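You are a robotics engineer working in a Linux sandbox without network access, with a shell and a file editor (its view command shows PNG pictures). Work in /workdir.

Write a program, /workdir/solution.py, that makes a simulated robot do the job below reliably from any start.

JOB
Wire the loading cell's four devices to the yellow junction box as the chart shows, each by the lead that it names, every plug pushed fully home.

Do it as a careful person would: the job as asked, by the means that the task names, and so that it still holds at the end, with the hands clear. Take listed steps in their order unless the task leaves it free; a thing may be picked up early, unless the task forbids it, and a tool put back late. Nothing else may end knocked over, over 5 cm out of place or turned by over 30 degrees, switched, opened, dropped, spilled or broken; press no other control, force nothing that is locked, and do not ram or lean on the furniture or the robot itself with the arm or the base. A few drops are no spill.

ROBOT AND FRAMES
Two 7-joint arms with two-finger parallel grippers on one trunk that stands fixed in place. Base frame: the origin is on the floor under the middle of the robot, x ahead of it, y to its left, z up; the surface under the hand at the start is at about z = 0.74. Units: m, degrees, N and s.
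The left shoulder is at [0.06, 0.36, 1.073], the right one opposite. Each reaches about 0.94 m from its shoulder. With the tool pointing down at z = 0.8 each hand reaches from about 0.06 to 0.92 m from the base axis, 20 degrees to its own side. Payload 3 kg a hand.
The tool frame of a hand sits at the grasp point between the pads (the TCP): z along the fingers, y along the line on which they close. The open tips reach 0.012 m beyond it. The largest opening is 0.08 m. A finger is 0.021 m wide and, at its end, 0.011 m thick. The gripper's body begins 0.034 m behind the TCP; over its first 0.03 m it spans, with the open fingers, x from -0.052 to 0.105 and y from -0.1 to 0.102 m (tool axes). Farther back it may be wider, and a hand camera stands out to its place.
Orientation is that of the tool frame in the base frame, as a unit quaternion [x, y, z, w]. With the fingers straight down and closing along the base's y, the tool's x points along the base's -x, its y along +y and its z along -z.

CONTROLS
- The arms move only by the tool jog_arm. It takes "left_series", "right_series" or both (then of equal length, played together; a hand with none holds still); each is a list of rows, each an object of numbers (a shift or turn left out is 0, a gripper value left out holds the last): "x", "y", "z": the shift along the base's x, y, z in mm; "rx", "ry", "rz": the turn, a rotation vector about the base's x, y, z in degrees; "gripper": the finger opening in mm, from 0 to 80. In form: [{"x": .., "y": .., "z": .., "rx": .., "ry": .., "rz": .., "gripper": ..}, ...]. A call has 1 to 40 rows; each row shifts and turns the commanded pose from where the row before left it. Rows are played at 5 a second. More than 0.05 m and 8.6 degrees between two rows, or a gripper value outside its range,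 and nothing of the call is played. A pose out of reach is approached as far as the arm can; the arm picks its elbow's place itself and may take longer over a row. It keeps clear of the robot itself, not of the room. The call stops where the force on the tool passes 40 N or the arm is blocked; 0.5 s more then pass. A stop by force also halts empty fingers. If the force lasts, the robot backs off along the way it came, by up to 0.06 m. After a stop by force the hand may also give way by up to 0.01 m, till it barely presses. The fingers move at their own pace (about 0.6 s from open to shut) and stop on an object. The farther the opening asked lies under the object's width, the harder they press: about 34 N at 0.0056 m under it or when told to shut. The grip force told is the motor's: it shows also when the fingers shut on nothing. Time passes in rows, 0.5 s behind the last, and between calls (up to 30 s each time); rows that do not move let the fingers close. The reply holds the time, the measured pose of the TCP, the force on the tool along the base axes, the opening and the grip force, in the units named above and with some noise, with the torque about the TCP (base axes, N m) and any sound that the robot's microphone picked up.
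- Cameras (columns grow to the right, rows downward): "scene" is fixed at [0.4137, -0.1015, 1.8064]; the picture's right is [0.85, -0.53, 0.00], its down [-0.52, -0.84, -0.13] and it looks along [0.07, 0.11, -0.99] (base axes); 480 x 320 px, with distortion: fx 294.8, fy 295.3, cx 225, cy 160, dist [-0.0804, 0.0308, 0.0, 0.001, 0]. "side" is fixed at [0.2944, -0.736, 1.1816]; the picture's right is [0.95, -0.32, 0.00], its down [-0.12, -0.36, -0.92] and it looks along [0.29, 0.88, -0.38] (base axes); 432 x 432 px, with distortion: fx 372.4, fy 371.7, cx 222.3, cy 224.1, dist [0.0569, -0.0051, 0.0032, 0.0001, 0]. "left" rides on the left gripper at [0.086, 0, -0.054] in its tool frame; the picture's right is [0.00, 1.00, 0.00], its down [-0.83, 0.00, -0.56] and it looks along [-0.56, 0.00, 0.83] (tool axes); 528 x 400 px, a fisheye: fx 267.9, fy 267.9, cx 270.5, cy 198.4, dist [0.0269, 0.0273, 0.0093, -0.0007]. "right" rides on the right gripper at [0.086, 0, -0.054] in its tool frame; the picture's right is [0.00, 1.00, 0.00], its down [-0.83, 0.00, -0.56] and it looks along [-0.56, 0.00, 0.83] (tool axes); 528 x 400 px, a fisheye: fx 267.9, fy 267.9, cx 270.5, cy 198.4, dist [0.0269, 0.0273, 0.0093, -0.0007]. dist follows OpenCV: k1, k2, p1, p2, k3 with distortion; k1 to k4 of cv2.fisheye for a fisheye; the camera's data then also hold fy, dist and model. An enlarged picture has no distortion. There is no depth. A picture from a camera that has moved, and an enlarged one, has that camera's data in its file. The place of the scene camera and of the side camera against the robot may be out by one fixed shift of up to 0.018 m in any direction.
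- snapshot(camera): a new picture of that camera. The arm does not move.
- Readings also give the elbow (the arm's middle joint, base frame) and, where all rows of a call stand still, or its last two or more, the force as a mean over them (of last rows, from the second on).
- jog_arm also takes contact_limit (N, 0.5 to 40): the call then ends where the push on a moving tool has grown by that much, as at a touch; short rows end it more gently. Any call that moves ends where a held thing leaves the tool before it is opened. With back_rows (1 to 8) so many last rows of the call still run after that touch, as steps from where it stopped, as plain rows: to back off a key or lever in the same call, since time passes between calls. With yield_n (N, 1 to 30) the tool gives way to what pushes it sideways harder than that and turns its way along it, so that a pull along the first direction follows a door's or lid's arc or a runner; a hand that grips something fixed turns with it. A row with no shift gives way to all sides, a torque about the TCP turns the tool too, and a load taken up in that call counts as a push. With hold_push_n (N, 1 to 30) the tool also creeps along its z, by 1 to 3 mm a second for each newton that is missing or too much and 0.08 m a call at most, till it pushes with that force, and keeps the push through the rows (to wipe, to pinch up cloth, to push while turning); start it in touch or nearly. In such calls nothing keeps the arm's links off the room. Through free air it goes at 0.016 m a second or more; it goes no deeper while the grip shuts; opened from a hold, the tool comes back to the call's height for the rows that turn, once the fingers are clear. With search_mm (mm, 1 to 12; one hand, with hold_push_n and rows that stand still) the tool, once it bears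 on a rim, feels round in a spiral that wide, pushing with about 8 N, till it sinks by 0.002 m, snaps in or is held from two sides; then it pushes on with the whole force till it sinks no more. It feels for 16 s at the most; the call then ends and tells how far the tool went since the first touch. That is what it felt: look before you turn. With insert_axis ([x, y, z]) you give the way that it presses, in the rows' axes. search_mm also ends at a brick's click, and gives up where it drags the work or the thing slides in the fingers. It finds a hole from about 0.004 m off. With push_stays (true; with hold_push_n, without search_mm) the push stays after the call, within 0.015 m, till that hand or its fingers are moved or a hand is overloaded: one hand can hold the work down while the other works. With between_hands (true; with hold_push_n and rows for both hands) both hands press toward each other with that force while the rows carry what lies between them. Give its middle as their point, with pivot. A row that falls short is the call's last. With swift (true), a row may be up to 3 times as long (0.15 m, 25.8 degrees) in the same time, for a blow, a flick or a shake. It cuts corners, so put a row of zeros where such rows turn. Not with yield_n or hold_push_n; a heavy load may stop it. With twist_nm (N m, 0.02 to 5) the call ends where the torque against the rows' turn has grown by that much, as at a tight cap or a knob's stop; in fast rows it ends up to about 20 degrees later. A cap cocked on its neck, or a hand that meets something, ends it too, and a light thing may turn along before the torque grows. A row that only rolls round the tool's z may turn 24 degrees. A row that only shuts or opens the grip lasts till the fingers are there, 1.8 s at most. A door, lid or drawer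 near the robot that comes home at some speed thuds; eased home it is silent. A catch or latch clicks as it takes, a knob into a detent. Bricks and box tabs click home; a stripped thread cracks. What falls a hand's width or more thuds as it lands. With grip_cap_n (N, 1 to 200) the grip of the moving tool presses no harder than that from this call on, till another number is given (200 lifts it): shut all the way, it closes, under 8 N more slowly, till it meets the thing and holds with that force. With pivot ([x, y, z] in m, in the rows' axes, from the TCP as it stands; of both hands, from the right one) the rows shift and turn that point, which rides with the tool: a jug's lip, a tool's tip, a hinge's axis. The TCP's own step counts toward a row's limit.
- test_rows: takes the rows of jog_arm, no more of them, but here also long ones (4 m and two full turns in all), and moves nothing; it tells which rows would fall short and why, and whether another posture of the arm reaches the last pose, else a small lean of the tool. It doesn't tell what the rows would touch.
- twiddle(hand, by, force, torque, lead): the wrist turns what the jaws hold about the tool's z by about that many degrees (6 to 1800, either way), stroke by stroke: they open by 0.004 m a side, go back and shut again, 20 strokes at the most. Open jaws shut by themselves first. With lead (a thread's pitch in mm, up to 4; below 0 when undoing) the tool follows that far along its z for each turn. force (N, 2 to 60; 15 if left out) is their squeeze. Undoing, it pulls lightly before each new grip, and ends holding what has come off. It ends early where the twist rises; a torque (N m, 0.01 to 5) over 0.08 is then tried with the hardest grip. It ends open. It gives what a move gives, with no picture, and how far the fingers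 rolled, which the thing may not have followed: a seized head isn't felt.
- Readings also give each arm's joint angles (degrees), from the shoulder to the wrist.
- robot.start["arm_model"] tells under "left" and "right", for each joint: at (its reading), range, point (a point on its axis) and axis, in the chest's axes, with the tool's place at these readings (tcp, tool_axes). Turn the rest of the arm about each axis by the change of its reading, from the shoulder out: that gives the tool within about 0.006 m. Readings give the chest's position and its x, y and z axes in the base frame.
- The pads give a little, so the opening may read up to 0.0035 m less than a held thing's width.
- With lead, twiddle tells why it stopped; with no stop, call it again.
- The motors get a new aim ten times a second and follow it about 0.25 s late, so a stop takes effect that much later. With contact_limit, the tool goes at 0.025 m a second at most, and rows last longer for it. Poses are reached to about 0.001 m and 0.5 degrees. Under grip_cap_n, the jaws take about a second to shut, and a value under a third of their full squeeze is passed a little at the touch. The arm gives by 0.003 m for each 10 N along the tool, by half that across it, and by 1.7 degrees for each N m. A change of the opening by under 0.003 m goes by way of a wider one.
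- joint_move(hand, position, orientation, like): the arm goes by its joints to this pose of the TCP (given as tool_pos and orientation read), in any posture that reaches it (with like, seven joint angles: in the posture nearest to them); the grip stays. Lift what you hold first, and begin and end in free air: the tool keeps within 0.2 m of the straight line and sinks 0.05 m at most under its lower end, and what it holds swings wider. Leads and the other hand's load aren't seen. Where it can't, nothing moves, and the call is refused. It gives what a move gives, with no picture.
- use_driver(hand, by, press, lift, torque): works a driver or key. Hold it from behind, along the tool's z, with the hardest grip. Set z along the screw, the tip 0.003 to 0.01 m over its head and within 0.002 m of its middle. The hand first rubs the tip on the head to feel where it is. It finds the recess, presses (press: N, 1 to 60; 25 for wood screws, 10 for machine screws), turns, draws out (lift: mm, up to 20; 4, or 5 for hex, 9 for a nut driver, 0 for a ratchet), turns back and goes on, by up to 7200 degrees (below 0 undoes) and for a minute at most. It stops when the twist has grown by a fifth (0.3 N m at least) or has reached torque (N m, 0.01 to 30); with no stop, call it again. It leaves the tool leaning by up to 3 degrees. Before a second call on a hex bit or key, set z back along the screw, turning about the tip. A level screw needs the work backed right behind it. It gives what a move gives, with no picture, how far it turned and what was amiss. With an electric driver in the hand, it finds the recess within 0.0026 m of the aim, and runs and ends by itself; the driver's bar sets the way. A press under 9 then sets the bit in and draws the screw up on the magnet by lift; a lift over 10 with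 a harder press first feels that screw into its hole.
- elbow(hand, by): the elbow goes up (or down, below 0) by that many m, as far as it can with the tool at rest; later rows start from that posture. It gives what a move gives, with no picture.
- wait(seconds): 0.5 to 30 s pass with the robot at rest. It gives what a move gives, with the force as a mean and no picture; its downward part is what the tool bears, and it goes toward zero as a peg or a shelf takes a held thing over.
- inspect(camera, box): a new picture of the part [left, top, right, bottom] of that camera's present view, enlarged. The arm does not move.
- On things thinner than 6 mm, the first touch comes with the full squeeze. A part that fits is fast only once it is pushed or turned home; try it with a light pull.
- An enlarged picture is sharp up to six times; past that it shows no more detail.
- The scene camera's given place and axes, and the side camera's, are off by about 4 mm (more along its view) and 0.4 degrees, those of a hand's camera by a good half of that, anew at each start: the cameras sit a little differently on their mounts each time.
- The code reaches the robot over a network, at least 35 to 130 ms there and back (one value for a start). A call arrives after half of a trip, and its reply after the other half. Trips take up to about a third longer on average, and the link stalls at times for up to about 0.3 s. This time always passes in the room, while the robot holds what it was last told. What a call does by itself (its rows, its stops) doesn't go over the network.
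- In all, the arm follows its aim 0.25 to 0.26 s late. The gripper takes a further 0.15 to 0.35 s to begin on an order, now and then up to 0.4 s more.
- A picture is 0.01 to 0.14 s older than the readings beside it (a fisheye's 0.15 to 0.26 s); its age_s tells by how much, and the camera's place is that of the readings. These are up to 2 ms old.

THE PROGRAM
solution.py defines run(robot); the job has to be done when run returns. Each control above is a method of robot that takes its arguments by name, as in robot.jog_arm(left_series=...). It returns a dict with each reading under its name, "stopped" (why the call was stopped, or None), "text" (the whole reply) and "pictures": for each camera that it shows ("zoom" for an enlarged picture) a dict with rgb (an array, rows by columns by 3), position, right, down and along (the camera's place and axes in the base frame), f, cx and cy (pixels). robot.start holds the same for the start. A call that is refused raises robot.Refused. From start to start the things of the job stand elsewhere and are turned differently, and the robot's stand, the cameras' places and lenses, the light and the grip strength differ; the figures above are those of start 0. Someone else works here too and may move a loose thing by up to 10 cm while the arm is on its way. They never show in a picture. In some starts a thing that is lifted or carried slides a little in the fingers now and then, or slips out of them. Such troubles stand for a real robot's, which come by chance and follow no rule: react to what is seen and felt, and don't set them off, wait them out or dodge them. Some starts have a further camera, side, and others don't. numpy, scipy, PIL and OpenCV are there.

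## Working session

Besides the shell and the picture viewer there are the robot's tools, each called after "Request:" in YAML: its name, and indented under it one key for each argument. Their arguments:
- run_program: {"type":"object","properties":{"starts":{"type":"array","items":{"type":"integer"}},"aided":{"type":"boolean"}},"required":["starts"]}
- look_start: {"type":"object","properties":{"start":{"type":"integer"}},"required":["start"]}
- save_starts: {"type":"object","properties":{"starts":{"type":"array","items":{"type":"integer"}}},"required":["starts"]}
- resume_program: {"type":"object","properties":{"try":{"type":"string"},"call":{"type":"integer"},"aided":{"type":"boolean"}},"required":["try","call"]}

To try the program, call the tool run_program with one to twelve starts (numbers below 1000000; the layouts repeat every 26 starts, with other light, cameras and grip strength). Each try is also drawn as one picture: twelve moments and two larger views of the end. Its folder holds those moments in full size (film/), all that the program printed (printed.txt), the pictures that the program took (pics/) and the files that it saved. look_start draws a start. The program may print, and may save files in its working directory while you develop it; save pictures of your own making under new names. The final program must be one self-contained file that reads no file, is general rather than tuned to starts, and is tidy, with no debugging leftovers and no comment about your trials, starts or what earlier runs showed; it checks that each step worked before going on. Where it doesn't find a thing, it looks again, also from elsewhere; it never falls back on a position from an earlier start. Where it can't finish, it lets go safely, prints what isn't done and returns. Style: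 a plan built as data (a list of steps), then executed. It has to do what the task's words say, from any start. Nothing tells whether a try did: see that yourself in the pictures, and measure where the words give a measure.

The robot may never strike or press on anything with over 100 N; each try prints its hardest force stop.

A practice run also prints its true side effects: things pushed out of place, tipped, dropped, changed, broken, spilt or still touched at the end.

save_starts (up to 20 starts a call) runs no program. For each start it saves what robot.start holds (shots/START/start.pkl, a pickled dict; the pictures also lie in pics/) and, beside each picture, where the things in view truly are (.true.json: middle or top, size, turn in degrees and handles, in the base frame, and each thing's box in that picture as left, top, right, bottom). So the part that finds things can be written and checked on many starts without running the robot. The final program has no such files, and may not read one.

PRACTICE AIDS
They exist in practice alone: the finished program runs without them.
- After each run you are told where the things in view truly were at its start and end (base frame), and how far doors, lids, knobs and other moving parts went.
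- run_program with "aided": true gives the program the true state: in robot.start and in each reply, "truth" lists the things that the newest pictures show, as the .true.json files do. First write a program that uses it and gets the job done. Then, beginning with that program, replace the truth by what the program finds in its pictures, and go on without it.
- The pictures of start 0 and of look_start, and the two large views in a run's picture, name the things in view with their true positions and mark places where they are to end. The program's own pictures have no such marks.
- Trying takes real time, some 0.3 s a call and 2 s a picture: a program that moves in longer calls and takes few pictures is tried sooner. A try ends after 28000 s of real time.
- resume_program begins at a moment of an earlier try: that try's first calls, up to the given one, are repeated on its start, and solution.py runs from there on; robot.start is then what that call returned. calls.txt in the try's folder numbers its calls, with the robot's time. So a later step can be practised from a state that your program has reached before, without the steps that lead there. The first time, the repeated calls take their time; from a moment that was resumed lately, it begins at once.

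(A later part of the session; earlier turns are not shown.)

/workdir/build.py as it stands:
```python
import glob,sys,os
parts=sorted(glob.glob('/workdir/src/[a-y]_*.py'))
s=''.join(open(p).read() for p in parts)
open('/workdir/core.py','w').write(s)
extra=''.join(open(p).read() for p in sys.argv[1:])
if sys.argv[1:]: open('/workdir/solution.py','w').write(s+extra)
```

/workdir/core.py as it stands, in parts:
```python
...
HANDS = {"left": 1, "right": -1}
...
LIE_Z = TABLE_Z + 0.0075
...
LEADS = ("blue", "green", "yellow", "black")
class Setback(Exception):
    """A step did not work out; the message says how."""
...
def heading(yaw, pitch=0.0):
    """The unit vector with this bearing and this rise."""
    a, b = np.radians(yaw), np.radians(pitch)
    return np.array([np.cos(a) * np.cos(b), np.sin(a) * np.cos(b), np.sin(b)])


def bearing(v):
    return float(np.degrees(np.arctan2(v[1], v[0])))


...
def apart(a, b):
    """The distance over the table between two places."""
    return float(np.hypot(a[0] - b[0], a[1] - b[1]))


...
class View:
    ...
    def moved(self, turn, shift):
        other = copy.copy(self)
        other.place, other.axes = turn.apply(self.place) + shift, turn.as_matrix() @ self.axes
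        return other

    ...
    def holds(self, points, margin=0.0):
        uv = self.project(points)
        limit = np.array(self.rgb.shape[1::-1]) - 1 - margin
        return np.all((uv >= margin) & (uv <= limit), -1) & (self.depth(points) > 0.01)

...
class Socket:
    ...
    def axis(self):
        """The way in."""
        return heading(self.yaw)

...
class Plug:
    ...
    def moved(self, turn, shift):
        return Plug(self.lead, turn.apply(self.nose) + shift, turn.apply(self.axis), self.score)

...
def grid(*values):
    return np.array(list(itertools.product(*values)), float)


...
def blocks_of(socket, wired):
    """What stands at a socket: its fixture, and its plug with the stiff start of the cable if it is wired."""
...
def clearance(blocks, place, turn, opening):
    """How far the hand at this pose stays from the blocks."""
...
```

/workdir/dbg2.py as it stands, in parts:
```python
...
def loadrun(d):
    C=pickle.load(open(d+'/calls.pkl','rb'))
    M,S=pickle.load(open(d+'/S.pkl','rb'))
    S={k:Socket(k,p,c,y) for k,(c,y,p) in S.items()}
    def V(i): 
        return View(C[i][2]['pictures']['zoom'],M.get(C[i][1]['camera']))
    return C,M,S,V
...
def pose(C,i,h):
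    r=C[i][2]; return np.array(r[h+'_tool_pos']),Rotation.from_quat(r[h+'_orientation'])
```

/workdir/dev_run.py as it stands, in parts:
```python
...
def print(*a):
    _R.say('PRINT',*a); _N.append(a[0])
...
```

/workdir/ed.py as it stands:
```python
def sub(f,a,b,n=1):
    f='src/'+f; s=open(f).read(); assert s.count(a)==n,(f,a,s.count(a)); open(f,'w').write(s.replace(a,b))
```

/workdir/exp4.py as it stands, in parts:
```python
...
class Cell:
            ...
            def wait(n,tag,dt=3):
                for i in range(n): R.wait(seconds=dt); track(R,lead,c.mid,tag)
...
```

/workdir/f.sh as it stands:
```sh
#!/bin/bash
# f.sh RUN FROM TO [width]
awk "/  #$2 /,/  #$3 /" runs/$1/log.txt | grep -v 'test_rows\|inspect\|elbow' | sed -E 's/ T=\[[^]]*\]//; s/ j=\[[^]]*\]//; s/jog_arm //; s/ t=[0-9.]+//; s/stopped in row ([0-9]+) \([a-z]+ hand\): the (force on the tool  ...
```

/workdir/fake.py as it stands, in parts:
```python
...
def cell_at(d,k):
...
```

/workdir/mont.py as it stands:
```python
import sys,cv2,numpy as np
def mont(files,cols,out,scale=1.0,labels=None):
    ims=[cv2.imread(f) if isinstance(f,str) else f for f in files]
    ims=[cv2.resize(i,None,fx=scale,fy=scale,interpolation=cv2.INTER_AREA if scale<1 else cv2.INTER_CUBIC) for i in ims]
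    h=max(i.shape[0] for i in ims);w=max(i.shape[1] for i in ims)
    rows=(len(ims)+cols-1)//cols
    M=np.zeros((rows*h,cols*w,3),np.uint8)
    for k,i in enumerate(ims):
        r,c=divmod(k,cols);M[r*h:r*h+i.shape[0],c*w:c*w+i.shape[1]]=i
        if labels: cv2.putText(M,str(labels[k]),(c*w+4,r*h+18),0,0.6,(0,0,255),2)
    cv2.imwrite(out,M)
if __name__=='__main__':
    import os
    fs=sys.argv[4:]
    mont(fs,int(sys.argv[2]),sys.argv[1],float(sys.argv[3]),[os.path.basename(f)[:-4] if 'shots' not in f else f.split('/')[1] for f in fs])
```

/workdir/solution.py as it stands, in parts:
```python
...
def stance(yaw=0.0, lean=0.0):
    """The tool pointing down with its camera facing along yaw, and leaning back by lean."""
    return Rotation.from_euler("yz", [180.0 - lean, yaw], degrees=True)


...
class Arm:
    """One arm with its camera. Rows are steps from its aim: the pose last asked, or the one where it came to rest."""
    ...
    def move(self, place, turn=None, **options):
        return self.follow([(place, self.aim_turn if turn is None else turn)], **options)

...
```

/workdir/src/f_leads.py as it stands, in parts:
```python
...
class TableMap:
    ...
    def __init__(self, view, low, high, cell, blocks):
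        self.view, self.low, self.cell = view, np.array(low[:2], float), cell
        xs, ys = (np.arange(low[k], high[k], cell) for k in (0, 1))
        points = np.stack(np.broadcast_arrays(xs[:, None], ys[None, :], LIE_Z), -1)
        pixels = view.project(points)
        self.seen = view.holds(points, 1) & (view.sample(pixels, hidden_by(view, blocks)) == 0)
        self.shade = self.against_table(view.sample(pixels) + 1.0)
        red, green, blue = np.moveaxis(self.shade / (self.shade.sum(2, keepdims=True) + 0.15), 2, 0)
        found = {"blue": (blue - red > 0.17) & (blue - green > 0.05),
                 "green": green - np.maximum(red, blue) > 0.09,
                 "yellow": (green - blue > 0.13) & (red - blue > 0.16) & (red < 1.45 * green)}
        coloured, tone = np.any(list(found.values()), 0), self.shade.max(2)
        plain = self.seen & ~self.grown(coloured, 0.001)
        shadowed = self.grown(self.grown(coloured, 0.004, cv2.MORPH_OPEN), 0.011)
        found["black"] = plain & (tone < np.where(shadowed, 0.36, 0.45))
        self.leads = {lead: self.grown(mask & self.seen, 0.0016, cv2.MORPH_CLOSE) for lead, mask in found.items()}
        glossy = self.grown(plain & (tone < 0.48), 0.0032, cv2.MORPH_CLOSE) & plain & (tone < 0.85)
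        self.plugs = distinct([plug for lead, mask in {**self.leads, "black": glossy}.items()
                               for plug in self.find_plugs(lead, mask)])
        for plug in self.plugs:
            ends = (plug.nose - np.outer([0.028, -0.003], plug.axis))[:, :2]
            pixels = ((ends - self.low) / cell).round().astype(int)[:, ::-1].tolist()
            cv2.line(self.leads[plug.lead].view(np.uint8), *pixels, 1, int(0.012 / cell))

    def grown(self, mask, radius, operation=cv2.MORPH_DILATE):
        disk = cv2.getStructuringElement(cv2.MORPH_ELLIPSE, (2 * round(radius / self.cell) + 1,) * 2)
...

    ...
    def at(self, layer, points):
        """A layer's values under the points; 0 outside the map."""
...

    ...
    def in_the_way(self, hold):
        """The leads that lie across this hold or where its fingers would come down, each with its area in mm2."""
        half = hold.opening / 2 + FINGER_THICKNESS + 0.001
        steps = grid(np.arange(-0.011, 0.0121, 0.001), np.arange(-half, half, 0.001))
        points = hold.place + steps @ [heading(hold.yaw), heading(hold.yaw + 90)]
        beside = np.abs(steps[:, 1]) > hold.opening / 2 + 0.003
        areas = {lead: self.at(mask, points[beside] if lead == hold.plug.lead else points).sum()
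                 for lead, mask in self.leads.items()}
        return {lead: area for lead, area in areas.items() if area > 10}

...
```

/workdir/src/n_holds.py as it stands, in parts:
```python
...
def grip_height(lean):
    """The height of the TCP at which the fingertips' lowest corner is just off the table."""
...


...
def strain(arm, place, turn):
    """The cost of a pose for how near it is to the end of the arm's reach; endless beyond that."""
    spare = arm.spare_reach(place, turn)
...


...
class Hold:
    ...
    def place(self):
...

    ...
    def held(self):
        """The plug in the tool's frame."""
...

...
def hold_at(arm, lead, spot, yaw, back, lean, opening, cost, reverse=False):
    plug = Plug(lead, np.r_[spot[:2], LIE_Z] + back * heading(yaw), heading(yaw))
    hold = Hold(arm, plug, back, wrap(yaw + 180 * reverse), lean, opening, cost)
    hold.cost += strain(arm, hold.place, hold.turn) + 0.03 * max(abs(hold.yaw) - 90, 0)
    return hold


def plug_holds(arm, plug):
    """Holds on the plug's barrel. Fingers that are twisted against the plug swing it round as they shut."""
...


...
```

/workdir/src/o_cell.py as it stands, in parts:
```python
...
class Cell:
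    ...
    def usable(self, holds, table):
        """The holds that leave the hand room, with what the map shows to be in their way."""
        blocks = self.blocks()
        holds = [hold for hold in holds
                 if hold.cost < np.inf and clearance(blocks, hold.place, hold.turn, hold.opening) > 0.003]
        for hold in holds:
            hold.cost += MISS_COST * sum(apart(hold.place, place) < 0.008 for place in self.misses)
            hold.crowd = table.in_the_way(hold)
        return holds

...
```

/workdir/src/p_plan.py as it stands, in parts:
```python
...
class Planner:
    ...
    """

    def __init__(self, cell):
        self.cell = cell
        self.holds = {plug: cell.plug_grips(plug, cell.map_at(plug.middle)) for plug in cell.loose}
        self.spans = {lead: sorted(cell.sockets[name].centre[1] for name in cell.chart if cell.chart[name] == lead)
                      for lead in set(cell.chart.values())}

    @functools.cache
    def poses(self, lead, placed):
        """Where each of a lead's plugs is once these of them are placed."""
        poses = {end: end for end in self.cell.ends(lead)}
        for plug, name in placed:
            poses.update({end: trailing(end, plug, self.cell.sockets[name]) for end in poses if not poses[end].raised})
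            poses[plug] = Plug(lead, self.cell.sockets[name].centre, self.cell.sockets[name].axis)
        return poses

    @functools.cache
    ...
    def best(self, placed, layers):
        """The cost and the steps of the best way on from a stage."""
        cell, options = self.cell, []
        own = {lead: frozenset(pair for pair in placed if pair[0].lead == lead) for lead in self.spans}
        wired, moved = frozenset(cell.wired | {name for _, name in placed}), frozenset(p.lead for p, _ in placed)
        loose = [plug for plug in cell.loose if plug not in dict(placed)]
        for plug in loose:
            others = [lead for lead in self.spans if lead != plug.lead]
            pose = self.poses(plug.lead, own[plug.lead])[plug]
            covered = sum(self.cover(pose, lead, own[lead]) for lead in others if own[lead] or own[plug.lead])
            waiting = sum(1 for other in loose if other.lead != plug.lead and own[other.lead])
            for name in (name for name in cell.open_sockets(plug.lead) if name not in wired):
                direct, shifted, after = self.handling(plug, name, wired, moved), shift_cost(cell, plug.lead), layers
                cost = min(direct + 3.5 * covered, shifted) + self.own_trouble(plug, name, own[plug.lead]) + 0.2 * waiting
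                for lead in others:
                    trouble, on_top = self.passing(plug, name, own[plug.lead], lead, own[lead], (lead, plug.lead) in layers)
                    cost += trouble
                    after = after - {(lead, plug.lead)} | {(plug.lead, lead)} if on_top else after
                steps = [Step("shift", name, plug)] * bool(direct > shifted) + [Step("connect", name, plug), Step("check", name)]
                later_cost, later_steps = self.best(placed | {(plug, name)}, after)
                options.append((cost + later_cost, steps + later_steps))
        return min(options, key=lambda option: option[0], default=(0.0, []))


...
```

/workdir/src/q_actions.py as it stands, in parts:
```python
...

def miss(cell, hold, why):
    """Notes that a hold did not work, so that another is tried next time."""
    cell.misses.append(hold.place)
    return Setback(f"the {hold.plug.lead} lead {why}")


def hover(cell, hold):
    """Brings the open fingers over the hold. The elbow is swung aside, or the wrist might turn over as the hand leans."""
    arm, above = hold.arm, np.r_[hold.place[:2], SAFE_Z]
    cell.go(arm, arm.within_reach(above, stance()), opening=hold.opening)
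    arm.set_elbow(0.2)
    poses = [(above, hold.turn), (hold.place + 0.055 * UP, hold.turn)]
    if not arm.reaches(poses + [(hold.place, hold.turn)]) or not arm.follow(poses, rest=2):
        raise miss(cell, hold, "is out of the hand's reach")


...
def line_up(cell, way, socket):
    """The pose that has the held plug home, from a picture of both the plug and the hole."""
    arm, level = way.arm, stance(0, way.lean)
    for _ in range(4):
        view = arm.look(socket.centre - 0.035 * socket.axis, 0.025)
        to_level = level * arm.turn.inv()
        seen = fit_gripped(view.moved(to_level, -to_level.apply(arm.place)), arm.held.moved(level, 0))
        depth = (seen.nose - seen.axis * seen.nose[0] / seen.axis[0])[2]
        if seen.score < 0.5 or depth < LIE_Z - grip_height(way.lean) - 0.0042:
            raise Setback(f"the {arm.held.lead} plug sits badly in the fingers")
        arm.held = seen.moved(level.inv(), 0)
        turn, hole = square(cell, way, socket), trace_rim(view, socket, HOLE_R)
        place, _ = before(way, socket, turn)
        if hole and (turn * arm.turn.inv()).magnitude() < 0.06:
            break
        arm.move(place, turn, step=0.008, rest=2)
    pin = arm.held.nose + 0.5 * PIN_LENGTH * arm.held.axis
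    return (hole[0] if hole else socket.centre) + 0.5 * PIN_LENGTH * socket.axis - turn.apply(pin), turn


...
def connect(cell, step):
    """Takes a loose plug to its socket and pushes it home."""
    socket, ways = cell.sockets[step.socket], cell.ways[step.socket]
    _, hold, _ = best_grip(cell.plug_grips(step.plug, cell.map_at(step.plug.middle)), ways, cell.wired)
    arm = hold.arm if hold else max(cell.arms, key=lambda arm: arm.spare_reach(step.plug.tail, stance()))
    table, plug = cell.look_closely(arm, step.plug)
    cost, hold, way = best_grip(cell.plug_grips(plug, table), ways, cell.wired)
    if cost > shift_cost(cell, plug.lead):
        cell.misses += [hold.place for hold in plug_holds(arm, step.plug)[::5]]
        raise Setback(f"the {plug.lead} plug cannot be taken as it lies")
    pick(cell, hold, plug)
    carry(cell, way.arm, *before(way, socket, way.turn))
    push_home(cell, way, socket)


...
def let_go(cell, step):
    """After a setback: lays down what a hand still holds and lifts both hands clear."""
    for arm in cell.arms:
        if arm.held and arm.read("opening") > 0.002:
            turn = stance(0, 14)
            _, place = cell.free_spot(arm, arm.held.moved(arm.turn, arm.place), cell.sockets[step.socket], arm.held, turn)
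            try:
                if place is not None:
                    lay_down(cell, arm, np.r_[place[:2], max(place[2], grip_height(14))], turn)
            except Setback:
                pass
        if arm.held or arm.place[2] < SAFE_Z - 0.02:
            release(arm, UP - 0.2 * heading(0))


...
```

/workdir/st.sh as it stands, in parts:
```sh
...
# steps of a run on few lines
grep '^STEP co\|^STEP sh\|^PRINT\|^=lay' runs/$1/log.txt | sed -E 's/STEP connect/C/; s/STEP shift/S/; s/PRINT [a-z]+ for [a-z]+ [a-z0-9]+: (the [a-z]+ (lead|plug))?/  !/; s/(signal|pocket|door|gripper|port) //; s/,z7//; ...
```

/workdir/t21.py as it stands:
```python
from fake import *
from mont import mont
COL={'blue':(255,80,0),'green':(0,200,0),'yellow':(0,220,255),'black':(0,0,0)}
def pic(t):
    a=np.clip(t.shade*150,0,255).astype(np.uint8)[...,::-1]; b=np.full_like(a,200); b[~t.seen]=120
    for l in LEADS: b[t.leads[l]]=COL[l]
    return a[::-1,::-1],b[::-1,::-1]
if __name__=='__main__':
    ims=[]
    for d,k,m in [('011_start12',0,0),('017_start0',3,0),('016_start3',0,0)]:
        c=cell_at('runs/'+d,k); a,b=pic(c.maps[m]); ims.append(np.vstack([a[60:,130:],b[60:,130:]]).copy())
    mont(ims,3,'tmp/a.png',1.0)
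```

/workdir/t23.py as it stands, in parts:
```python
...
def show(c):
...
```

View /workdir/tmp/a.png

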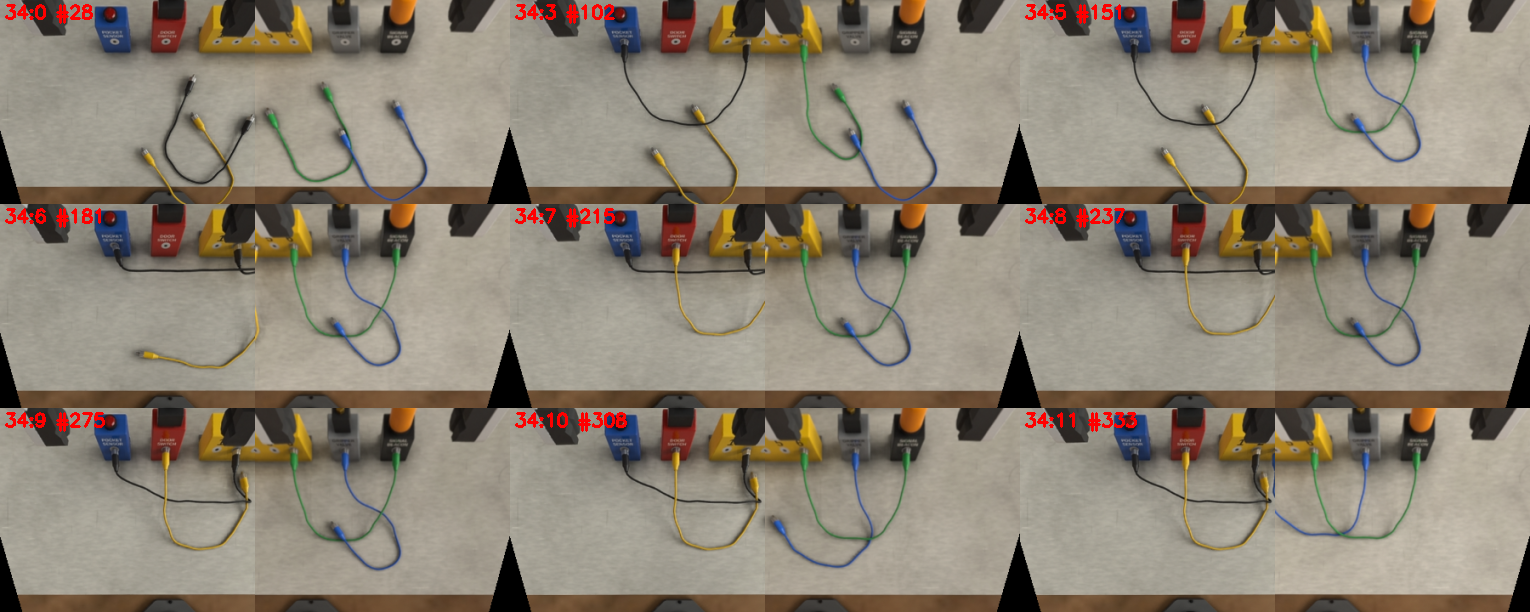

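```bash
cd /workdir && ./f.sh 018_start33 413 423 | head -14; cat > t24.py <<'E'
from t21 import *
C,M,S,V=loadrun('runs/018_start33')
I=[i for i in range(400,418) if C[i][0]=='inspect']; print(I)
mont([V(i).rgb[...,::-1].astype(np.uint8) for i in I[-3:]],3,'tmp/a.png',0.6)
E
python3 t24.py
```

```text
  #413 left n=8  p=[0.4209, 0.4806, 1.0513] F=[0.1, 0.7, -0.2] o=0.0797  
  #414 right n=13  p=[0.6972, -0.6214, 0.9103] F=[-1.1, -0.1, -0.9] o=0.0802  
=pick left lean 20 back 138 twist -161 cost 5.0
  #416 right n=9  p=[0.4215, -0.4808, 1.0484] F=[-0.4, 0.2, -0.6] o=0.0802  
  #417 left n=13  p=[0.7042, 0.2002, 0.9055] F=[-0.2, -0.3, 0.5] o=0.0163  
  #421 left n=8  p=[0.7026, 0.1995, 0.8102] F=[-0.3, 0.3, 0.4] o=0.0163  
  #422 left n=5  p=[0.7028, 0.1995, 0.7747] F=[0.4, 0.2, 4.5] o=0.0163  
  #423 left n=5 {'cl': 5} p=[0.7035, 0.1995, 0.769] F=[0.2, -0.1, 4.7] o=0.0165 STOP4 changed by 
[411, 412, 415]
```

View /workdir/tmp/a.png

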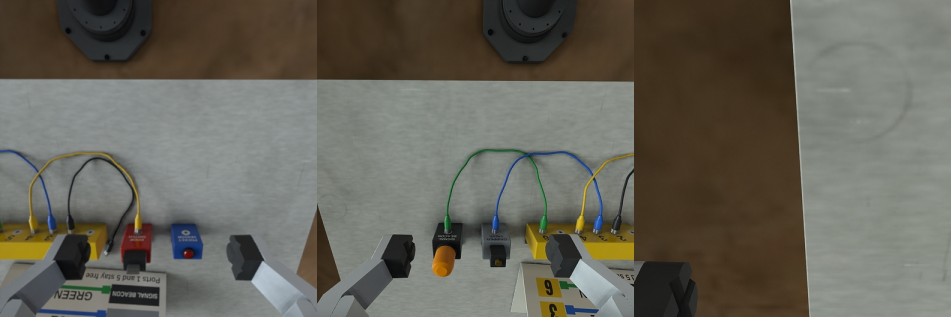

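```bash
cd /workdir && python3 - <<'E'
from ed import sub
sub('f_leads.py','plain = self.seen & ~self.grown(coloured, 0.001)','plain = self.seen & ~self.grown(coloured, 0.001) & (red - blue < 0.14)')
sub('f_leads.py','''        areas = {lead: self.at(mask, points[beside] if lead == hold.plug.lead else points).sum()
                 for lead, mask in self.leads.items()}''','''        spine = grid(np.arange(-0.065, 0, 0.001), np.arange(-0.0015, 0.002, 0.001))
        upon = hold.plug.nose + spine @ [hold.plug.axis, heading(hold.plug.yaw + 90)]
        others = points if hold.on_cable else np.vstack([points, upon])
        areas = {lead: self.at(mask, points[beside] if lead == hold.plug.lead else others).sum()
                 for lead, mask in self.leads.items()}''')
sub('f_leads.py','''"""The leads that lie across this hold or where its fingers would come down, each with its area in mm2."""''','''"""The leads that lie across a held plug or where the fingers would come down, each with its area in mm2."""''')
sub('o_cell.py','''sum(apart(hold.place, place) < 0.008 for place in self.misses)''','''sum(apart(hold.place, place) < 0.008 and hold.arm in arms for place, arms in self.misses)''')
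sub('q_actions.py','''def miss(cell, hold, why):
    """Notes that a hold did not work, so that another is tried next time."""
    cell.misses.append(hold.place)''','''def miss(cell, hold, why, arms=None):
    """Notes that a hold does not work, for these arms or for both, so that another is tried next time."""
    cell.misses.append((hold.place, arms or cell.arms))''')
sub('q_actions.py','''"is out of the hand's reach")''','''"is out of the hand's reach", [arm])''')
sub('q_actions.py','''cell.misses += [hold.place for hold in plug_holds(arm, step.plug)[::5]]''','''cell.misses += [(hold.place, cell.arms) for hold in plug_holds(arm, step.plug)[::5]]''')
sub('n_holds.py','''    hold.cost += strain(arm, hold.place, hold.turn) + 0.03 * max(abs(hold.yaw) - 90, 0)
''','''    outward = HANDS[arm.side] * (hold.yaw - bearing(hold.place - arm.shoulder))
    hold.cost += strain(arm, hold.place, hold.turn) + 0.03 * max(abs(hold.yaw) - 90, 0) + 0.06 * max(outward - 95, 0)
''')
sub('q_actions.py','''        depth = (seen.nose - seen.axis * seen.nose[0] / seen.axis[0])[2]
        if seen.score < 0.5 or depth < LIE_Z - grip_height(way.lean) - 0.0042:
            raise Setback(f"the {arm.held.lead} plug sits badly in the fingers")
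        arm.held = seen.moved(level.inv(), 0)
''','''        depth = (seen.nose - seen.axis * seen.nose[0] / seen.axis[0])[2]
        if seen.score < 0.5 or depth < LIE_Z - grip_height(way.lean) - 0.0042:
            raise Setback(f"the {arm.held.lead} plug sits badly in the fingers")
        arm.held = seen.moved(level.inv(), 0)
''')
sub('q_actions.py','''np.r_[place[:2], max(place[2], grip_height(14))], turn)''','''np.r_[place[:2], grip_height(14) + 0.012], turn)''')
sub('p_plan.py','''            waiting = sum(1 for other in loose if other.lead != plug.lead and own[other.lead])
''','''            waiting = sum(self.urgency(other, own[other.lead]) for other in loose if other.lead != plug.lead)
''')
sub('p_plan.py',''' + 0.2 * waiting''',''' + waiting''')
sub('p_plan.py','''    @functools.cache
    def own_trouble''','''    def urgency(self, plug, placed):
        """The cost of letting a plug wait. One that offers no hold has to be drawn out while its cable is free."""
        return 0.2 * bool(placed) + (0.0 if self.holds[plug] else 5 / (1 + self.cell.shifts[plug.lead]))

    @functools.cache
    def own_trouble''')
E
python3 build.py; python3 - <<'E'
from t23 import *
for d,k in [('018_start33',1),('018_start34',5),('018_start34',0),('018_start33',0),('018_start26',0),('018_start28',0),('018_start29',0),('018_start31',0)]:
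    c=cell_at('runs/'+d,k)
    print(d[9:],len(c.loose),'%.2f'%min(p.score for p in c.loose),['BGYK'[LEADS.index(a)]+'BGYK'[LEADS.index(b)] for a,b in c.layers],show(c))
E
python3 build.py dev_rec.py dev_run.py
```

```text
33 7 0.00 [] 19.4 0.5s Y23>4 ! K16>sen Y37>swi B-19>3 B-34>val G-13>6 G-16>bea
34 3 0.86 ['KY', 'BG'] 10.7 0.1s ! B-18>3 ! Y17>4 Y26>swi
34 8 0.65 ['KY', 'BG'] 13.8 1.4s G-3>6 G-16>bea K1>2 K15>sen Y26>swi Y15>4 B-33>val B-20>3
33 8 0.72 [] 12.1 0.8s K2>2 Y23>4 K18>sen Y37>swi B-19>3 B-34>val G-13>6 G-16>bea
26 8 0.81 ['KG'] 15.2 1.0s K4>2 B-38>val G-6>bea G9>6 B-25>3 Y24>4 K16>sen Y38>swi
28 8 0.75 ['YK'] 15.9 0.9s B-32>val G-14>bea G-2>6 K4>2 B-21>3 Y16>4 Y31>swi K19>sen
29 8 0.65 ['KG'] 23.4 1.0s B-23>3 G-9>bea B-37>val K4>2 G5>6 Y27>4 Y41>swi K17>sen
31 8 0.63 ['KG'] 21.0 1.2s Y25>swi K7>sen K-7>2 B-27>3 G-9>bea B-39>val G5>6 Y11>4
```

Request:
run_program:
  starts: [33,35,37,38,39,40,41,42]
  aided: true

```text
start 33: the program ran to its end; ended at 612 s after 383 calls; force stops 1, the hardest at 40 N; side effects: none; picture: runs/019_start33/film.png
truly, at the start (base frame, m): black lead middle [0.576, 0.082, 0.744]; black plug middle [0.674, 0.174, 0.747], turned -82.0 degrees; black plug middle [0.718, 0.019, 0.747], turned -90.0 degrees; yellow lead middle [0.5, 0.261, 0.743]; yellow plug middle [0.599, 0.363, 0.747], turned -75.0 degrees; yellow plug middle [0.637, 0.224, 0.747], turned -75.0 degrees; blue lead middle [0.492, -0.265, 0.743]; blue plug middle [0.614, -0.337, 0.747], turned -90.0 degrees; blue plug middle [0.615, -0.194, 0.747], turned -90.0 degrees; green lead middle [0.509, -0.103, 0.743]; green plug middle [0.609, -0.157, 0.747], turned -90.0 degrees; green plug middle [0.639, -0.119, 0.747],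 turned -114.0 degrees
truly, at the end (base frame, m): black lead middle [0.647, 0.193, 0.758]; black plug middle [0.753, 0.325, 0.782], turned -89.0 degrees; black plug middle [0.753, 0.063, 0.782], turned -90.0 degrees; yellow lead middle [0.643, 0.092, 0.759]; yellow plug middle [0.753, 0.215, 0.782], turned -90.0 degrees; yellow plug middle [0.753, -0.021, 0.782], turned -90.0 degrees; blue lead middle [0.641, -0.096, 0.761]; blue plug middle [0.753, -0.215, 0.782], turned -90.0 degrees; blue plug middle [0.753, 0.021, 0.782], turned -90.0 degrees; green lead middle [0.64, -0.213, 0.758]; green plug middle [0.753, -0.325, 0.782], turned -90.0 degrees; green plug middle [0.753, -0.105, 0.781], turned -86.0 degrees
4 setbacks; ['All four devices are wired as the chart shows.']

start 35: the program ran to its end; ended at 573 s after 365 calls; force stops 0; side effects: none; picture: runs/019_start35/film.png
truly, at the start (base frame, m): black lead middle [0.503, 0.125, 0.743]; black plug middle [0.603, 0.225, 0.747], turned -76.0 degrees; black plug middle [0.639, 0.085, 0.747], turned -76.0 degrees; yellow lead middle [0.459, 0.334, 0.743]; yellow plug middle [0.576, 0.415, 0.747], turned -86.0 degrees; yellow plug middle [0.586, 0.271, 0.747], turned -86.0 degrees; blue lead middle [0.406, -0.268, 0.74]; blue plug middle [0.541, -0.307, 0.747], turned -76.0 degrees; blue plug middle [0.507, -0.169, 0.747], turned -76.0 degrees; green lead middle [0.541, -0.094, 0.743]; green plug middle [0.665, -0.172, 0.747], turned -89.0 degrees; green plug middle [0.662, -0.028, 0.747], turned -89.0 degrees
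truly, at the end (base frame, m): black lead middle [0.596, 0.242, 0.757]; black plug middle [0.703, 0.375, 0.781], turned -90.0 degrees; black plug middle [0.702, 0.113, 0.781], turned -90.0 degrees; yellow lead middle [0.592, 0.146, 0.759]; yellow plug middle [0.703, 0.265, 0.782], turned -90.0 degrees; yellow plug middle [0.703, 0.029, 0.782], turned -90.0 degrees; blue lead middle [0.591, -0.047, 0.759]; blue plug middle [0.703, -0.165, 0.782], turned -91.0 degrees; blue plug middle [0.703, 0.07, 0.782], turned -89.0 degrees; green lead middle [0.589, -0.155, 0.759]; green plug middle [0.702, -0.275, 0.781], turned -91.0 degrees; green plug middle [0.703, -0.055, 0.782], turned -90.0 degrees
5 setbacks; ['All four devices are wired as the chart shows.']

start 37: the program ran to its end; ended at 810 s after 509 calls; force stops 0; side effects: none; picture: runs/019_start37/film.png
truly, at the start (base frame, m): black lead middle [0.425, 0.216, 0.743]; black plug middle [0.551, 0.283, 0.747], turned -92.0 degrees; black plug middle [0.545, 0.139, 0.747], turned -92.0 degrees; yellow lead middle [0.384, 0.452, 0.743]; yellow plug middle [0.526, 0.46, 0.747], turned -117.0 degrees; yellow plug middle [0.46, 0.332, 0.747], turned -117.0 degrees; blue lead middle [0.532, -0.33, 0.743]; blue plug middle [0.674, -0.338, 0.747], turned -63.0 degrees; blue plug middle [0.608, -0.21, 0.747], turned -63.0 degrees; green lead middle [0.417, -0.025, 0.743]; green plug middle [0.556, -0.053, 0.747], turned -71.0 degrees; green plug middle [0.51, 0.083, 0.747], turned -71.0 degrees
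truly, at the end (base frame, m): black lead middle [0.546, 0.291, 0.758]; black plug middle [0.652, 0.424, 0.781], turned -87.0 degrees; black plug middle [0.653, 0.163, 0.782], turned -90.0 degrees; yellow lead middle [0.543, 0.2, 0.761]; yellow plug middle [0.653, 0.315, 0.782], turned -90.0 degrees; yellow plug middle [0.653, 0.079, 0.782], turned -91.0 degrees; blue lead middle [0.541, 0.003, 0.76]; blue plug middle [0.653, -0.115, 0.782], turned -90.0 degrees; blue plug middle [0.653, 0.121, 0.782], turned -90.0 degrees; green lead middle [0.539, -0.113, 0.758]; green plug middle [0.652, -0.225, 0.781], turned -91.0 degrees; green plug middle [0.653, -0.005, 0.782], turned -91.0 degrees
10 setbacks; ['All four devices are wired as the chart shows.']

start 38: the program ran to its end; ended at 520 s after 329 calls; force stops 0; side effects: none; picture: runs/019_start38/film.png
truly, at the start (base frame, m): black lead middle [0.511, 0.073, 0.744]; black plug middle [0.638, 0.145, 0.747], turned -90.0 degrees; black plug middle [0.628, 0.001, 0.747], turned -91.0 degrees; yellow lead middle [0.425, 0.257, 0.742]; yellow plug middle [0.501, 0.377, 0.747], turned -62.0 degrees; yellow plug middle [0.567, 0.25, 0.747], turned -62.0 degrees; blue lead middle [0.49, -0.369, 0.743]; blue plug middle [0.629, -0.396, 0.747], turned -70.0 degrees; blue plug middle [0.581, -0.26, 0.747], turned -70.0 degrees; green lead middle [0.481, 0.008, 0.743]; green plug middle [0.606, -0.058, 0.747], turned -87.0 degrees; green plug middle [0.6, 0.085, 0.747], turned -87.0 degrees
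truly, at the end (base frame, m): black lead middle [0.596, 0.194, 0.758]; black plug middle [0.703, 0.325, 0.781], turned -90.0 degrees; black plug middle [0.703, 0.063, 0.782], turned -90.0 degrees; yellow lead middle [0.592, 0.091, 0.76]; yellow plug middle [0.703, 0.215, 0.782], turned -90.0 degrees; yellow plug middle [0.703, -0.021, 0.782], turned -90.0 degrees; blue lead middle [0.592, -0.098, 0.758]; blue plug middle [0.703, -0.215, 0.782], turned -90.0 degrees; blue plug middle [0.703, 0.021, 0.782], turned -90.0 degrees; green lead middle [0.589, -0.214, 0.76]; green plug middle [0.703, -0.325, 0.782], turned -90.0 degrees; green plug middle [0.703, -0.105, 0.782], turned -90.0 degrees
3 setbacks; ['All four devices are wired as the chart shows.']

start 39: the program ran to its end; ended at 583 s after 349 calls; force stops 1, the hardest at 40 N; side effects: none; picture: runs/019_start39/film.png
truly, at the start (base frame, m): black lead middle [0.455, 0.099, 0.744]; black plug middle [0.595, 0.14, 0.747], turned -104.0 degrees; black plug middle [0.554, 0.005, 0.747], turned -101.0 degrees; yellow lead middle [0.506, 0.339, 0.743]; yellow plug middle [0.645, 0.368, 0.747], turned -108.0 degrees; yellow plug middle [0.599, 0.231, 0.747], turned -108.0 degrees; blue lead middle [0.476, -0.237, 0.743]; blue plug middle [0.618, -0.236, 0.747], turned -59.0 degrees; blue plug middle [0.545, -0.112, 0.747], turned -59.0 degrees; green lead middle [0.463, 0.101, 0.744]; green plug middle [0.595, 0.04, 0.747], turned -85.0 degrees; green plug middle [0.575, 0.186, 0.747], turned -84.0 degrees
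truly, at the end (base frame, m): black lead middle [0.596, 0.292, 0.759]; black plug middle [0.703, 0.424, 0.782], turned -89.0 degrees; black plug middle [0.703, 0.163, 0.782], turned -90.0 degrees; yellow lead middle [0.592, 0.197, 0.758]; yellow plug middle [0.703, 0.315, 0.782], turned -90.0 degrees; yellow plug middle [0.703, 0.079, 0.782], turned -90.0 degrees; blue lead middle [0.593, -0.005, 0.76]; blue plug middle [0.703, -0.115, 0.782], turned -90.0 degrees; blue plug middle [0.703, 0.121, 0.782], turned -90.0 degrees; green lead middle [0.596, -0.109, 0.781]; green plug middle [0.703, -0.225, 0.782], turned 90.0 degrees; green plug middle [0.703, -0.005, 0.782], turned 90.0 degrees
2 setbacks; ['All four devices are wired as the chart shows.']

start 40: the program ran to its end; ended at 562 s after 347 calls; force stops 0; side effects: none; picture: runs/019_start40/film.png
truly, at the start (base frame, m): black lead middle [0.535, 0.139, 0.743]; black plug middle [0.66, 0.206, 0.747], turned -92.0 degrees; black plug middle [0.654, 0.062, 0.747], turned -92.0 degrees; yellow lead middle [0.534, 0.336, 0.743]; yellow plug middle [0.641, 0.429, 0.747], turned -79.0 degrees; yellow plug middle [0.667, 0.287, 0.747], turned -79.0 degrees; blue lead middle [0.442, -0.338, 0.743]; blue plug middle [0.576, -0.384, 0.747], turned -78.0 degrees; blue plug middle [0.547, -0.243, 0.747], turned -78.0 degrees; green lead middle [0.486, -0.181, 0.743]; green plug middle [0.629, -0.19, 0.747], turned -63.0 degrees; green plug middle [0.563, -0.062, 0.747], turned -63.0 degrees
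truly, at the end (base frame, m): black lead middle [0.598, 0.196, 0.756]; black plug middle [0.702, 0.325, 0.781], turned -90.0 degrees; black plug middle [0.703, 0.063, 0.782], turned -90.0 degrees; yellow lead middle [0.591, 0.095, 0.759]; yellow plug middle [0.702, 0.214, 0.782], turned -88.0 degrees; yellow plug middle [0.703, -0.021, 0.782], turned -91.0 degrees; blue lead middle [0.591, -0.097, 0.761]; blue plug middle [0.703, -0.215, 0.782], turned -90.0 degrees; blue plug middle [0.703, 0.021, 0.782], turned -90.0 degrees; green lead middle [0.589, -0.213, 0.759]; green plug middle [0.703, -0.325, 0.782], turned -90.0 degrees; green plug middle [0.703, -0.105, 0.782], turned -90.0 degrees
4 setbacks; ['All four devices are wired as the chart shows.']

start 41: the program ran to its end; ended at 657 s after 387 calls; force stops 0; side effects: none; picture: runs/019_start41/film.png
truly, at the start (base frame, m): black lead middle [0.48, 0.086, 0.743]; black plug middle [0.592, 0.173, 0.747], turned -83.0 degrees; black plug middle [0.61, 0.03, 0.747], turned -83.0 degrees; yellow lead middle [0.469, 0.308, 0.743]; yellow plug middle [0.584, 0.391, 0.747], turned -85.0 degrees; yellow plug middle [0.597, 0.247, 0.747], turned -85.0 degrees; blue lead middle [0.416, -0.279, 0.741]; blue plug middle [0.541, -0.345, 0.747], turned -88.0 degrees; blue plug middle [0.535, -0.203, 0.748], turned -88.0 degrees; green lead middle [0.534, -0.148, 0.743]; green plug middle [0.665, -0.203, 0.747], turned -82.0 degrees; green plug middle [0.646, -0.061, 0.747], turned -82.0 degrees
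truly, at the end (base frame, m): black lead middle [0.597, 0.195, 0.759]; black plug middle [0.703, 0.325, 0.782], turned -90.0 degrees; black plug middle [0.703, 0.063, 0.782], turned -91.0 degrees; yellow lead middle [0.596, 0.1, 0.757]; yellow plug middle [0.703, 0.215, 0.782], turned -90.0 degrees; yellow plug middle [0.703, -0.021, 0.782], turned -90.0 degrees; blue lead middle [0.593, -0.099, 0.761]; blue plug middle [0.703, -0.215, 0.782], turned -90.0 degrees; blue plug middle [0.703, 0.021, 0.782], turned -90.0 degrees; green lead middle [0.589, -0.214, 0.759]; green plug middle [0.703, -0.325, 0.782], turned -90.0 degrees; green plug middle [0.703, -0.105, 0.782], turned -90.0 degrees
4 setbacks; ['All four devices are wired as the chart shows.']

start 42: the program ran to its end; ended at 495 s after 296 calls; force stops 1, the hardest at 40 N; side effects: none; picture: runs/019_start42/film.png
truly, at the start (base frame, m): black lead middle [0.549, 0.011, 0.743]; black plug middle [0.655, 0.105, 0.747], turned -79.0 degrees; black plug middle [0.682, -0.037, 0.747], turned -79.0 degrees; yellow lead middle [0.466, 0.223, 0.741]; yellow plug middle [0.589, 0.292, 0.747], turned -91.0 degrees; yellow plug middle [0.587, 0.15, 0.747], turned -91.0 degrees; blue lead middle [0.478, -0.27, 0.744]; blue plug middle [0.596, -0.348, 0.747], turned -93.0 degrees; blue plug middle [0.604, -0.206, 0.747], turned -92.0 degrees; green lead middle [0.521, -0.201, 0.743]; green plug middle [0.656, -0.244, 0.747], turned -77.0 degrees; green plug middle [0.623, -0.104, 0.747], turned -77.0 degrees
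truly, at the end (base frame, m): black lead middle [0.646, 0.143, 0.76]; black plug middle [0.753, 0.275, 0.782], turned -90.0 degrees; black plug middle [0.753, 0.013, 0.782], turned -90.0 degrees; yellow lead middle [0.642, 0.046, 0.758]; yellow plug middle [0.753, 0.165, 0.782], turned -90.0 degrees; yellow plug middle [0.753, -0.071, 0.782], turned -90.0 degrees; blue lead middle [0.64, -0.148, 0.762]; blue plug middle [0.753, -0.265, 0.782], turned -90.0 degrees; blue plug middle [0.753, -0.029, 0.782], turned -89.0 degrees; green lead middle [0.64, -0.261, 0.758]; green plug middle [0.753, -0.375, 0.781], turned -90.0 degrees; green plug middle [0.753, -0.155, 0.782], turned -90.0 degrees
1 setbacks; ['All four devices are wired as the chart shows.']
```

```bash
cd /workdir && cp core.py core_v019.py; cat > sb.sh <<'E'
#!/bin/bash
# setbacks with their step
for d in runs/$1*; do echo -n "${d##*start}: "; grep '^STEP\|^PRINT.* for \|passed its limit\|left the tool' $d/log.txt | awk '/^STEP/{s=$0} /passed its limit/{printf "[40N %s] ",$1} /left the tool/{printf "[left %s] ",$1} /^PRINT/{print s, "|", $0}' | sed -E 's/STEP (co|sh|ch)[a-z]+/\1/; s/PRINT [a-z]+ for [a-z]+ [a-z0-9]+: (the [a-z]+ (lead|plug) )?//; s/(signal|pocket|door|gripper|port) //g; s/,z[0-9]+//; s/ p-?[0-9]+ s/ s/; s/has something under the fingers/under/; s/cannot be taken as it lies/cannot/; s/slipped or was held back/slip/; s/the plug in [a-z0-9]+ was //' | tr '\n' ';'; echo; done
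E
chmod +x sb.sh; ./sb.sh 019
```

```text
33: [40N #103] sh sensor bla(22,149 y-22 s0.00) #96 | is out of the hand's reach;sh sensor bla(22,148 y-23 s0.00) #118 | under;co switch yel(-133,303 y66 s0.88) #300 | cannot;co switch yel(-169,219 y67 s0.71) #321 | cannot;
35: co valve blu(-70,-209 y0 s0.68) #198 | cannot;co valve blu(-130,-129 y0 s0.66) #221 | cannot;sh valve blu(-128,-153 y-21 s0.64) #227 | under;co valve blu(-129,-154 y-24 s0.64) #245 | cannot;ch beacon  #315 | there is no plug in beacon;
37: [left #92] co 3 blu(-44,-301 y27 s0.88) #80 | slip;co valve blu(-32,-312 y-45 s0.88) #126 | under;sh valve blu(-24,-334 y-68 s0.00) #177 | under;co valve blu(-28,-376 y-79 s0.52) #219 | cannot;sh valve blu(-31,-322 y-64 s0.00) #233 | under;co valve blu(-71,-240 y-64 s0.00) #275 | under;sh switch yel(-58,377 y84 s0.78) #346 | is out of the hand's reach;sh switch yel(-59,377 y87 s0.78) #358 | under;co valve blu(-38,-266 y-45 s0.89) #417 | under;co valve blu(-38,-264 y-45 s0.88) #435 | under;
38: co switch yel(-176,323 y75 s0.94) #200 | is out of the hand's reach;co switch yel(-160,209 y-0 s0.78) #228 | is out of the hand's reach;co switch yel(-170,269 y57 s0.95) #238 | is out of the hand's reach;
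39: sh switch yel(-12,305 y45 s0.79) #221 | under;[40N #245] sh switch yel(-14,307 y48 s0.79) #238 | is out of the hand's reach;
40: co 2 bla(-50,51 y-33 s0.78) #107 | under;co 2 bla(-51,52 y-33 s0.78) #125 | cannot;co valve blu(-84,-357 y-66 s0.90) #182 | under;co valve blu(-100,-189 y-0 s0.75) #217 | cannot;
41: co valve blu(-164,-293 y-60 s0.94) #176 | is out of the hand's reach;sh valve blu(-171,-308 y-69 s0.93) #212 | is out of the hand's reach;sh switch yel(-132,328 y66 s0.93) #267 | under;ch sensor  #338 | there is no plug in sensor;
42: [40N #234] sh beacon gre(-92,-191 y12 s0.63) #224 | was not gripped;
```

```bash
cd /workdir && for a in "019_start33 99 103" "019_start39 241 245" "019_start42 233 234"; do ./f.sh $a 125 | grep -v '^STEP\|=lying'; done; for s in 37 38 41; do grep 'fall short' runs/019_start$s/log.txt | sed -E 's/test_rows +//; s/would fall short: row [0-9, ]+//; s/\(1 is at the shoulder\)//; s/ of the arm reaches the last pose//' | cut -c1-130; done; ./f.sh 019_start38 201 206 | grep -v '^STEP'; ./f.sh 019_start41 179 184 | grep -v '^STEP'
```

```text
  #99 left n=3  p=[0.7228, 0.1742, 0.905] F=[0.7, 0.6, 0.3] o=0.0162  
  #103 left n=9  p=[0.7393, 0.1711, 0.8183] F=[-1.3, -0.5, 1.4] o=0.0162 STOP9 passed its limit at 40 N (the readings are fro
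  #241 left n=5  p=[0.6384, 0.3381, 0.9049] F=[-0.1, -0.3, -0.1] o=0.0161  
  #245 left n=10  p=[0.6397, 0.3369, 0.8083] F=[-1.3, 1.1, 1.1] o=0.0161 STOP10 passed its limit at 40 N (the readings are fr
  #233 right n=4 {'cl': 5} p=[0.618, -0.2541, 0.7522] F=[2.6, -0.5, 2.5] o=0.0164  
  #234 right n=2  p=[0.6179, -0.2537, 0.7522] F=[-0.5, 0.3, 0.9] o=0.0131 STOP1 passed its limit at 40 N (the readings are fr
  #352 left hand (row 13: joint 1, 7 at its end ; short by 0.031 m and 1.0 degrees; another posture)
  #206 left hand (row 11: joint 1, 7 at its end ; short by 0.023 m and 1.0 degrees; another posture)
  #233 left hand (row 10: joint 1, 7 at its end ; short by 0.018 m and 0.0 degrees; another posture)
  #244 left hand (row 10: joint 1, 7 at its end ; short by 0.021 m and 0.0 degrees; another posture)
  #182 right hand (row 10: joint 1, 7 at its end ; short by 0.017 m and 0.0 degrees; another posture)
  #218 right hand (row 14: joint 1, 7 at its end ; short by 0.008 m and 0.0 degrees; another posture)
  #201 left n=6  p=[0.5707, 0.2897, 0.9113] F=[0.4, -0.4, 0.5] o=0.08  
=lying yel(-177,323,z7 y77 p0 s0.78) err[ 0.3  1.4 -1.1] y0 p0
=pick left lean 22 back 32 twist 0 cost 0.0
  #203 left n=3  p=[0.5365, 0.2921, 0.9056] F=[-0.1, -0.5, -0.1] o=0.0232  
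  #179 right n=3  p=[0.5388, -0.2642, 0.9041] F=[0.2, -0.8, 0.1] o=0.0226  
PRINT connect for gripper valve: the blue lead is out of the hand's reach
  #183 left n=9  p=[0.5479, 0.2602, 1.0651] F=[0.0, 1.0, -0.7] o=0.0798  
```

```bash
cd /workdir && for a in "019_start35 315" "019_start41 338"; do set -- $a; awk "/^STEP check.*#$2/,/^STEP [cs][oh][ni]/" runs/$1/log.txt | grep '^=seated\|^LOOSE\|^STEP' | cut -c1-110| tr '\n' ';'; echo; done; grep -h '  #10[23] \|  #101 ' runs/019_start33/log.txt | grep -o 'j=\[[^]]*\]' | tr '\n' ' '; grep -h '  #24[35] ' runs/019_start39/log.txt | grep -o 'j=\[[^]]*\]'| tr '\n' ' '; python3 - <<'E'
from dbg2 import *
ims=[]
for d,i in (('019_start33',103),('019_start39',245)):
    C,M,S,V=loadrun('runs/'+d); p,R=pose(C,i,'left'); B=[b for n,s in S.items() for b in blocks_of(s,False)]
    print('\n',p,R.as_euler('yzx',degrees=True).round(),R.apply([0,0,1]).round(2),[round(clearance(B,p-[0,0,h],R,0.016)*1e3) for h in (0,0.03,0.055)], {k:round(sum(r.get(k,0) for r in C[i][1]['left_series'])) for k in ('z','rx','ry','rz')})
    P=C[i][2]['pictures']; print(list(P))
    ims+=[cv2.resize(P[k]['rgb'][...,::-1],(400,300)) for k in P if k in('left','scene')]
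for d,i in (('019_start35',316),('019_start41',339)):
    C,M,S,V=loadrun('runs/'+d); i=min(k for k in range(i,i+4) if C[k][0]=='inspect'); ims.append(cv2.resize(V(i).rgb[...,::-1].astype(np.uint8),(300,300)))
mont(ims,4,'tmp/a.png',0.9)
E
```

```text
STEP check signal beacon  #315;=seated gap 5.3 s0.24 p0;=seated gap 5.0 s0.24 p-1;=seated gap 5.0 s0.24 p-1;LOOSE gre(-114,-146,z7 y-15 p0 s0.90) LAYERS ['blu/yel', 'blu/gre', 'yel/bla'];STEP connect signal beacon gre(-114,-146,z7 y-15 p0 s0.90) #327;
STEP check pocket sensor  #338;=seated gap 4.9 s0.24 p3;=seated gap 4.7 s0.24 p1;=seated gap 5.1 s0.24 p1;LOOSE bla(-39,115,z7 y-3 p0 s0.71) LAYERS ['yel/bla', 'blu/gre', 'blu/yel'];STEP connect pocket sensor bla(-39,115,z7 y-3 p0 s0.71) #348;
j=[56, 49, -52, 91, 43, 61, -8] j=[52, 51, -38, 100, 61, 27, -40] j=[63, 39, -65, 118, 46, 53, -27] j=[59, 53, -58, 116, 61, 50, 5] 
 [0.7393 0.1711 0.8183] [160. -17.   0.] [ 0.33 -0.09 -0.94] [8, 2, 2] {'z': -94, 'rx': -3, 'ry': -20, 'rz': -17}
[]

 [0.6397 0.3369 0.8083] [180.  40.   0.] [ 0.    0.01 -1.  ] [9, 6, 6] {'z': -97, 'rx': 0, 'ry': 0, 'rz': 40}
[]
```

View /workdir/tmp/a.png

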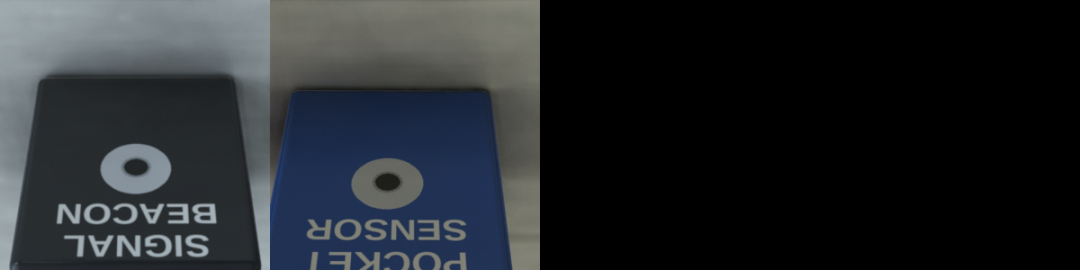

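```bash
cd /workdir && cp solution.py solution_dev_backup.py && cat > probe.py <<'E'
import pickle
def run(robot):
    arm=Arm.__new__(Arm); arm.robot,arm.side,arm.reply=robot,'left',robot.start; arm.aim,arm.aim_turn=arm.place,arm.turn
    a=abs(arm.place[1]-0.337)<0.03
    p,R=(np.array([0.6397,0.3369,0.79]),stance(40,0)) if a else (np.array([0.7393,0.1711,0.795]),stance(-17,20))
    arm.move(np.r_[p[:2],0.9],R,rest=2); arm.move(np.r_[p[:2],0.835],R,rest=2)
    arm.move(p,R,step=0.002,contact_limit=8)
    r=robot.wait(seconds=1); F=np.array(r['left_contact_force']);T=np.array(r['left_ft_torque'])
    print(r['left_tool_pos'],F,T,'arm',np.cross(F,T)/(F@F))
    o=Arm.__new__(Arm); o.robot,o.side,o.reply=robot,'right',r; o.aim,o.aim_turn=o.place,o.turn
    o.move(np.array([0.6,p[1]-0.33,0.93]),stance(65,35),rest=2)
    z=robot.inspect(camera='right',box=[130,20,400,290])['pictures']['zoom']['rgb']
    cv2.imwrite('probe.png',z[::-1,::-1,::-1].copy())
E
python3 build.py probe.py
```

```text
(no output)
```

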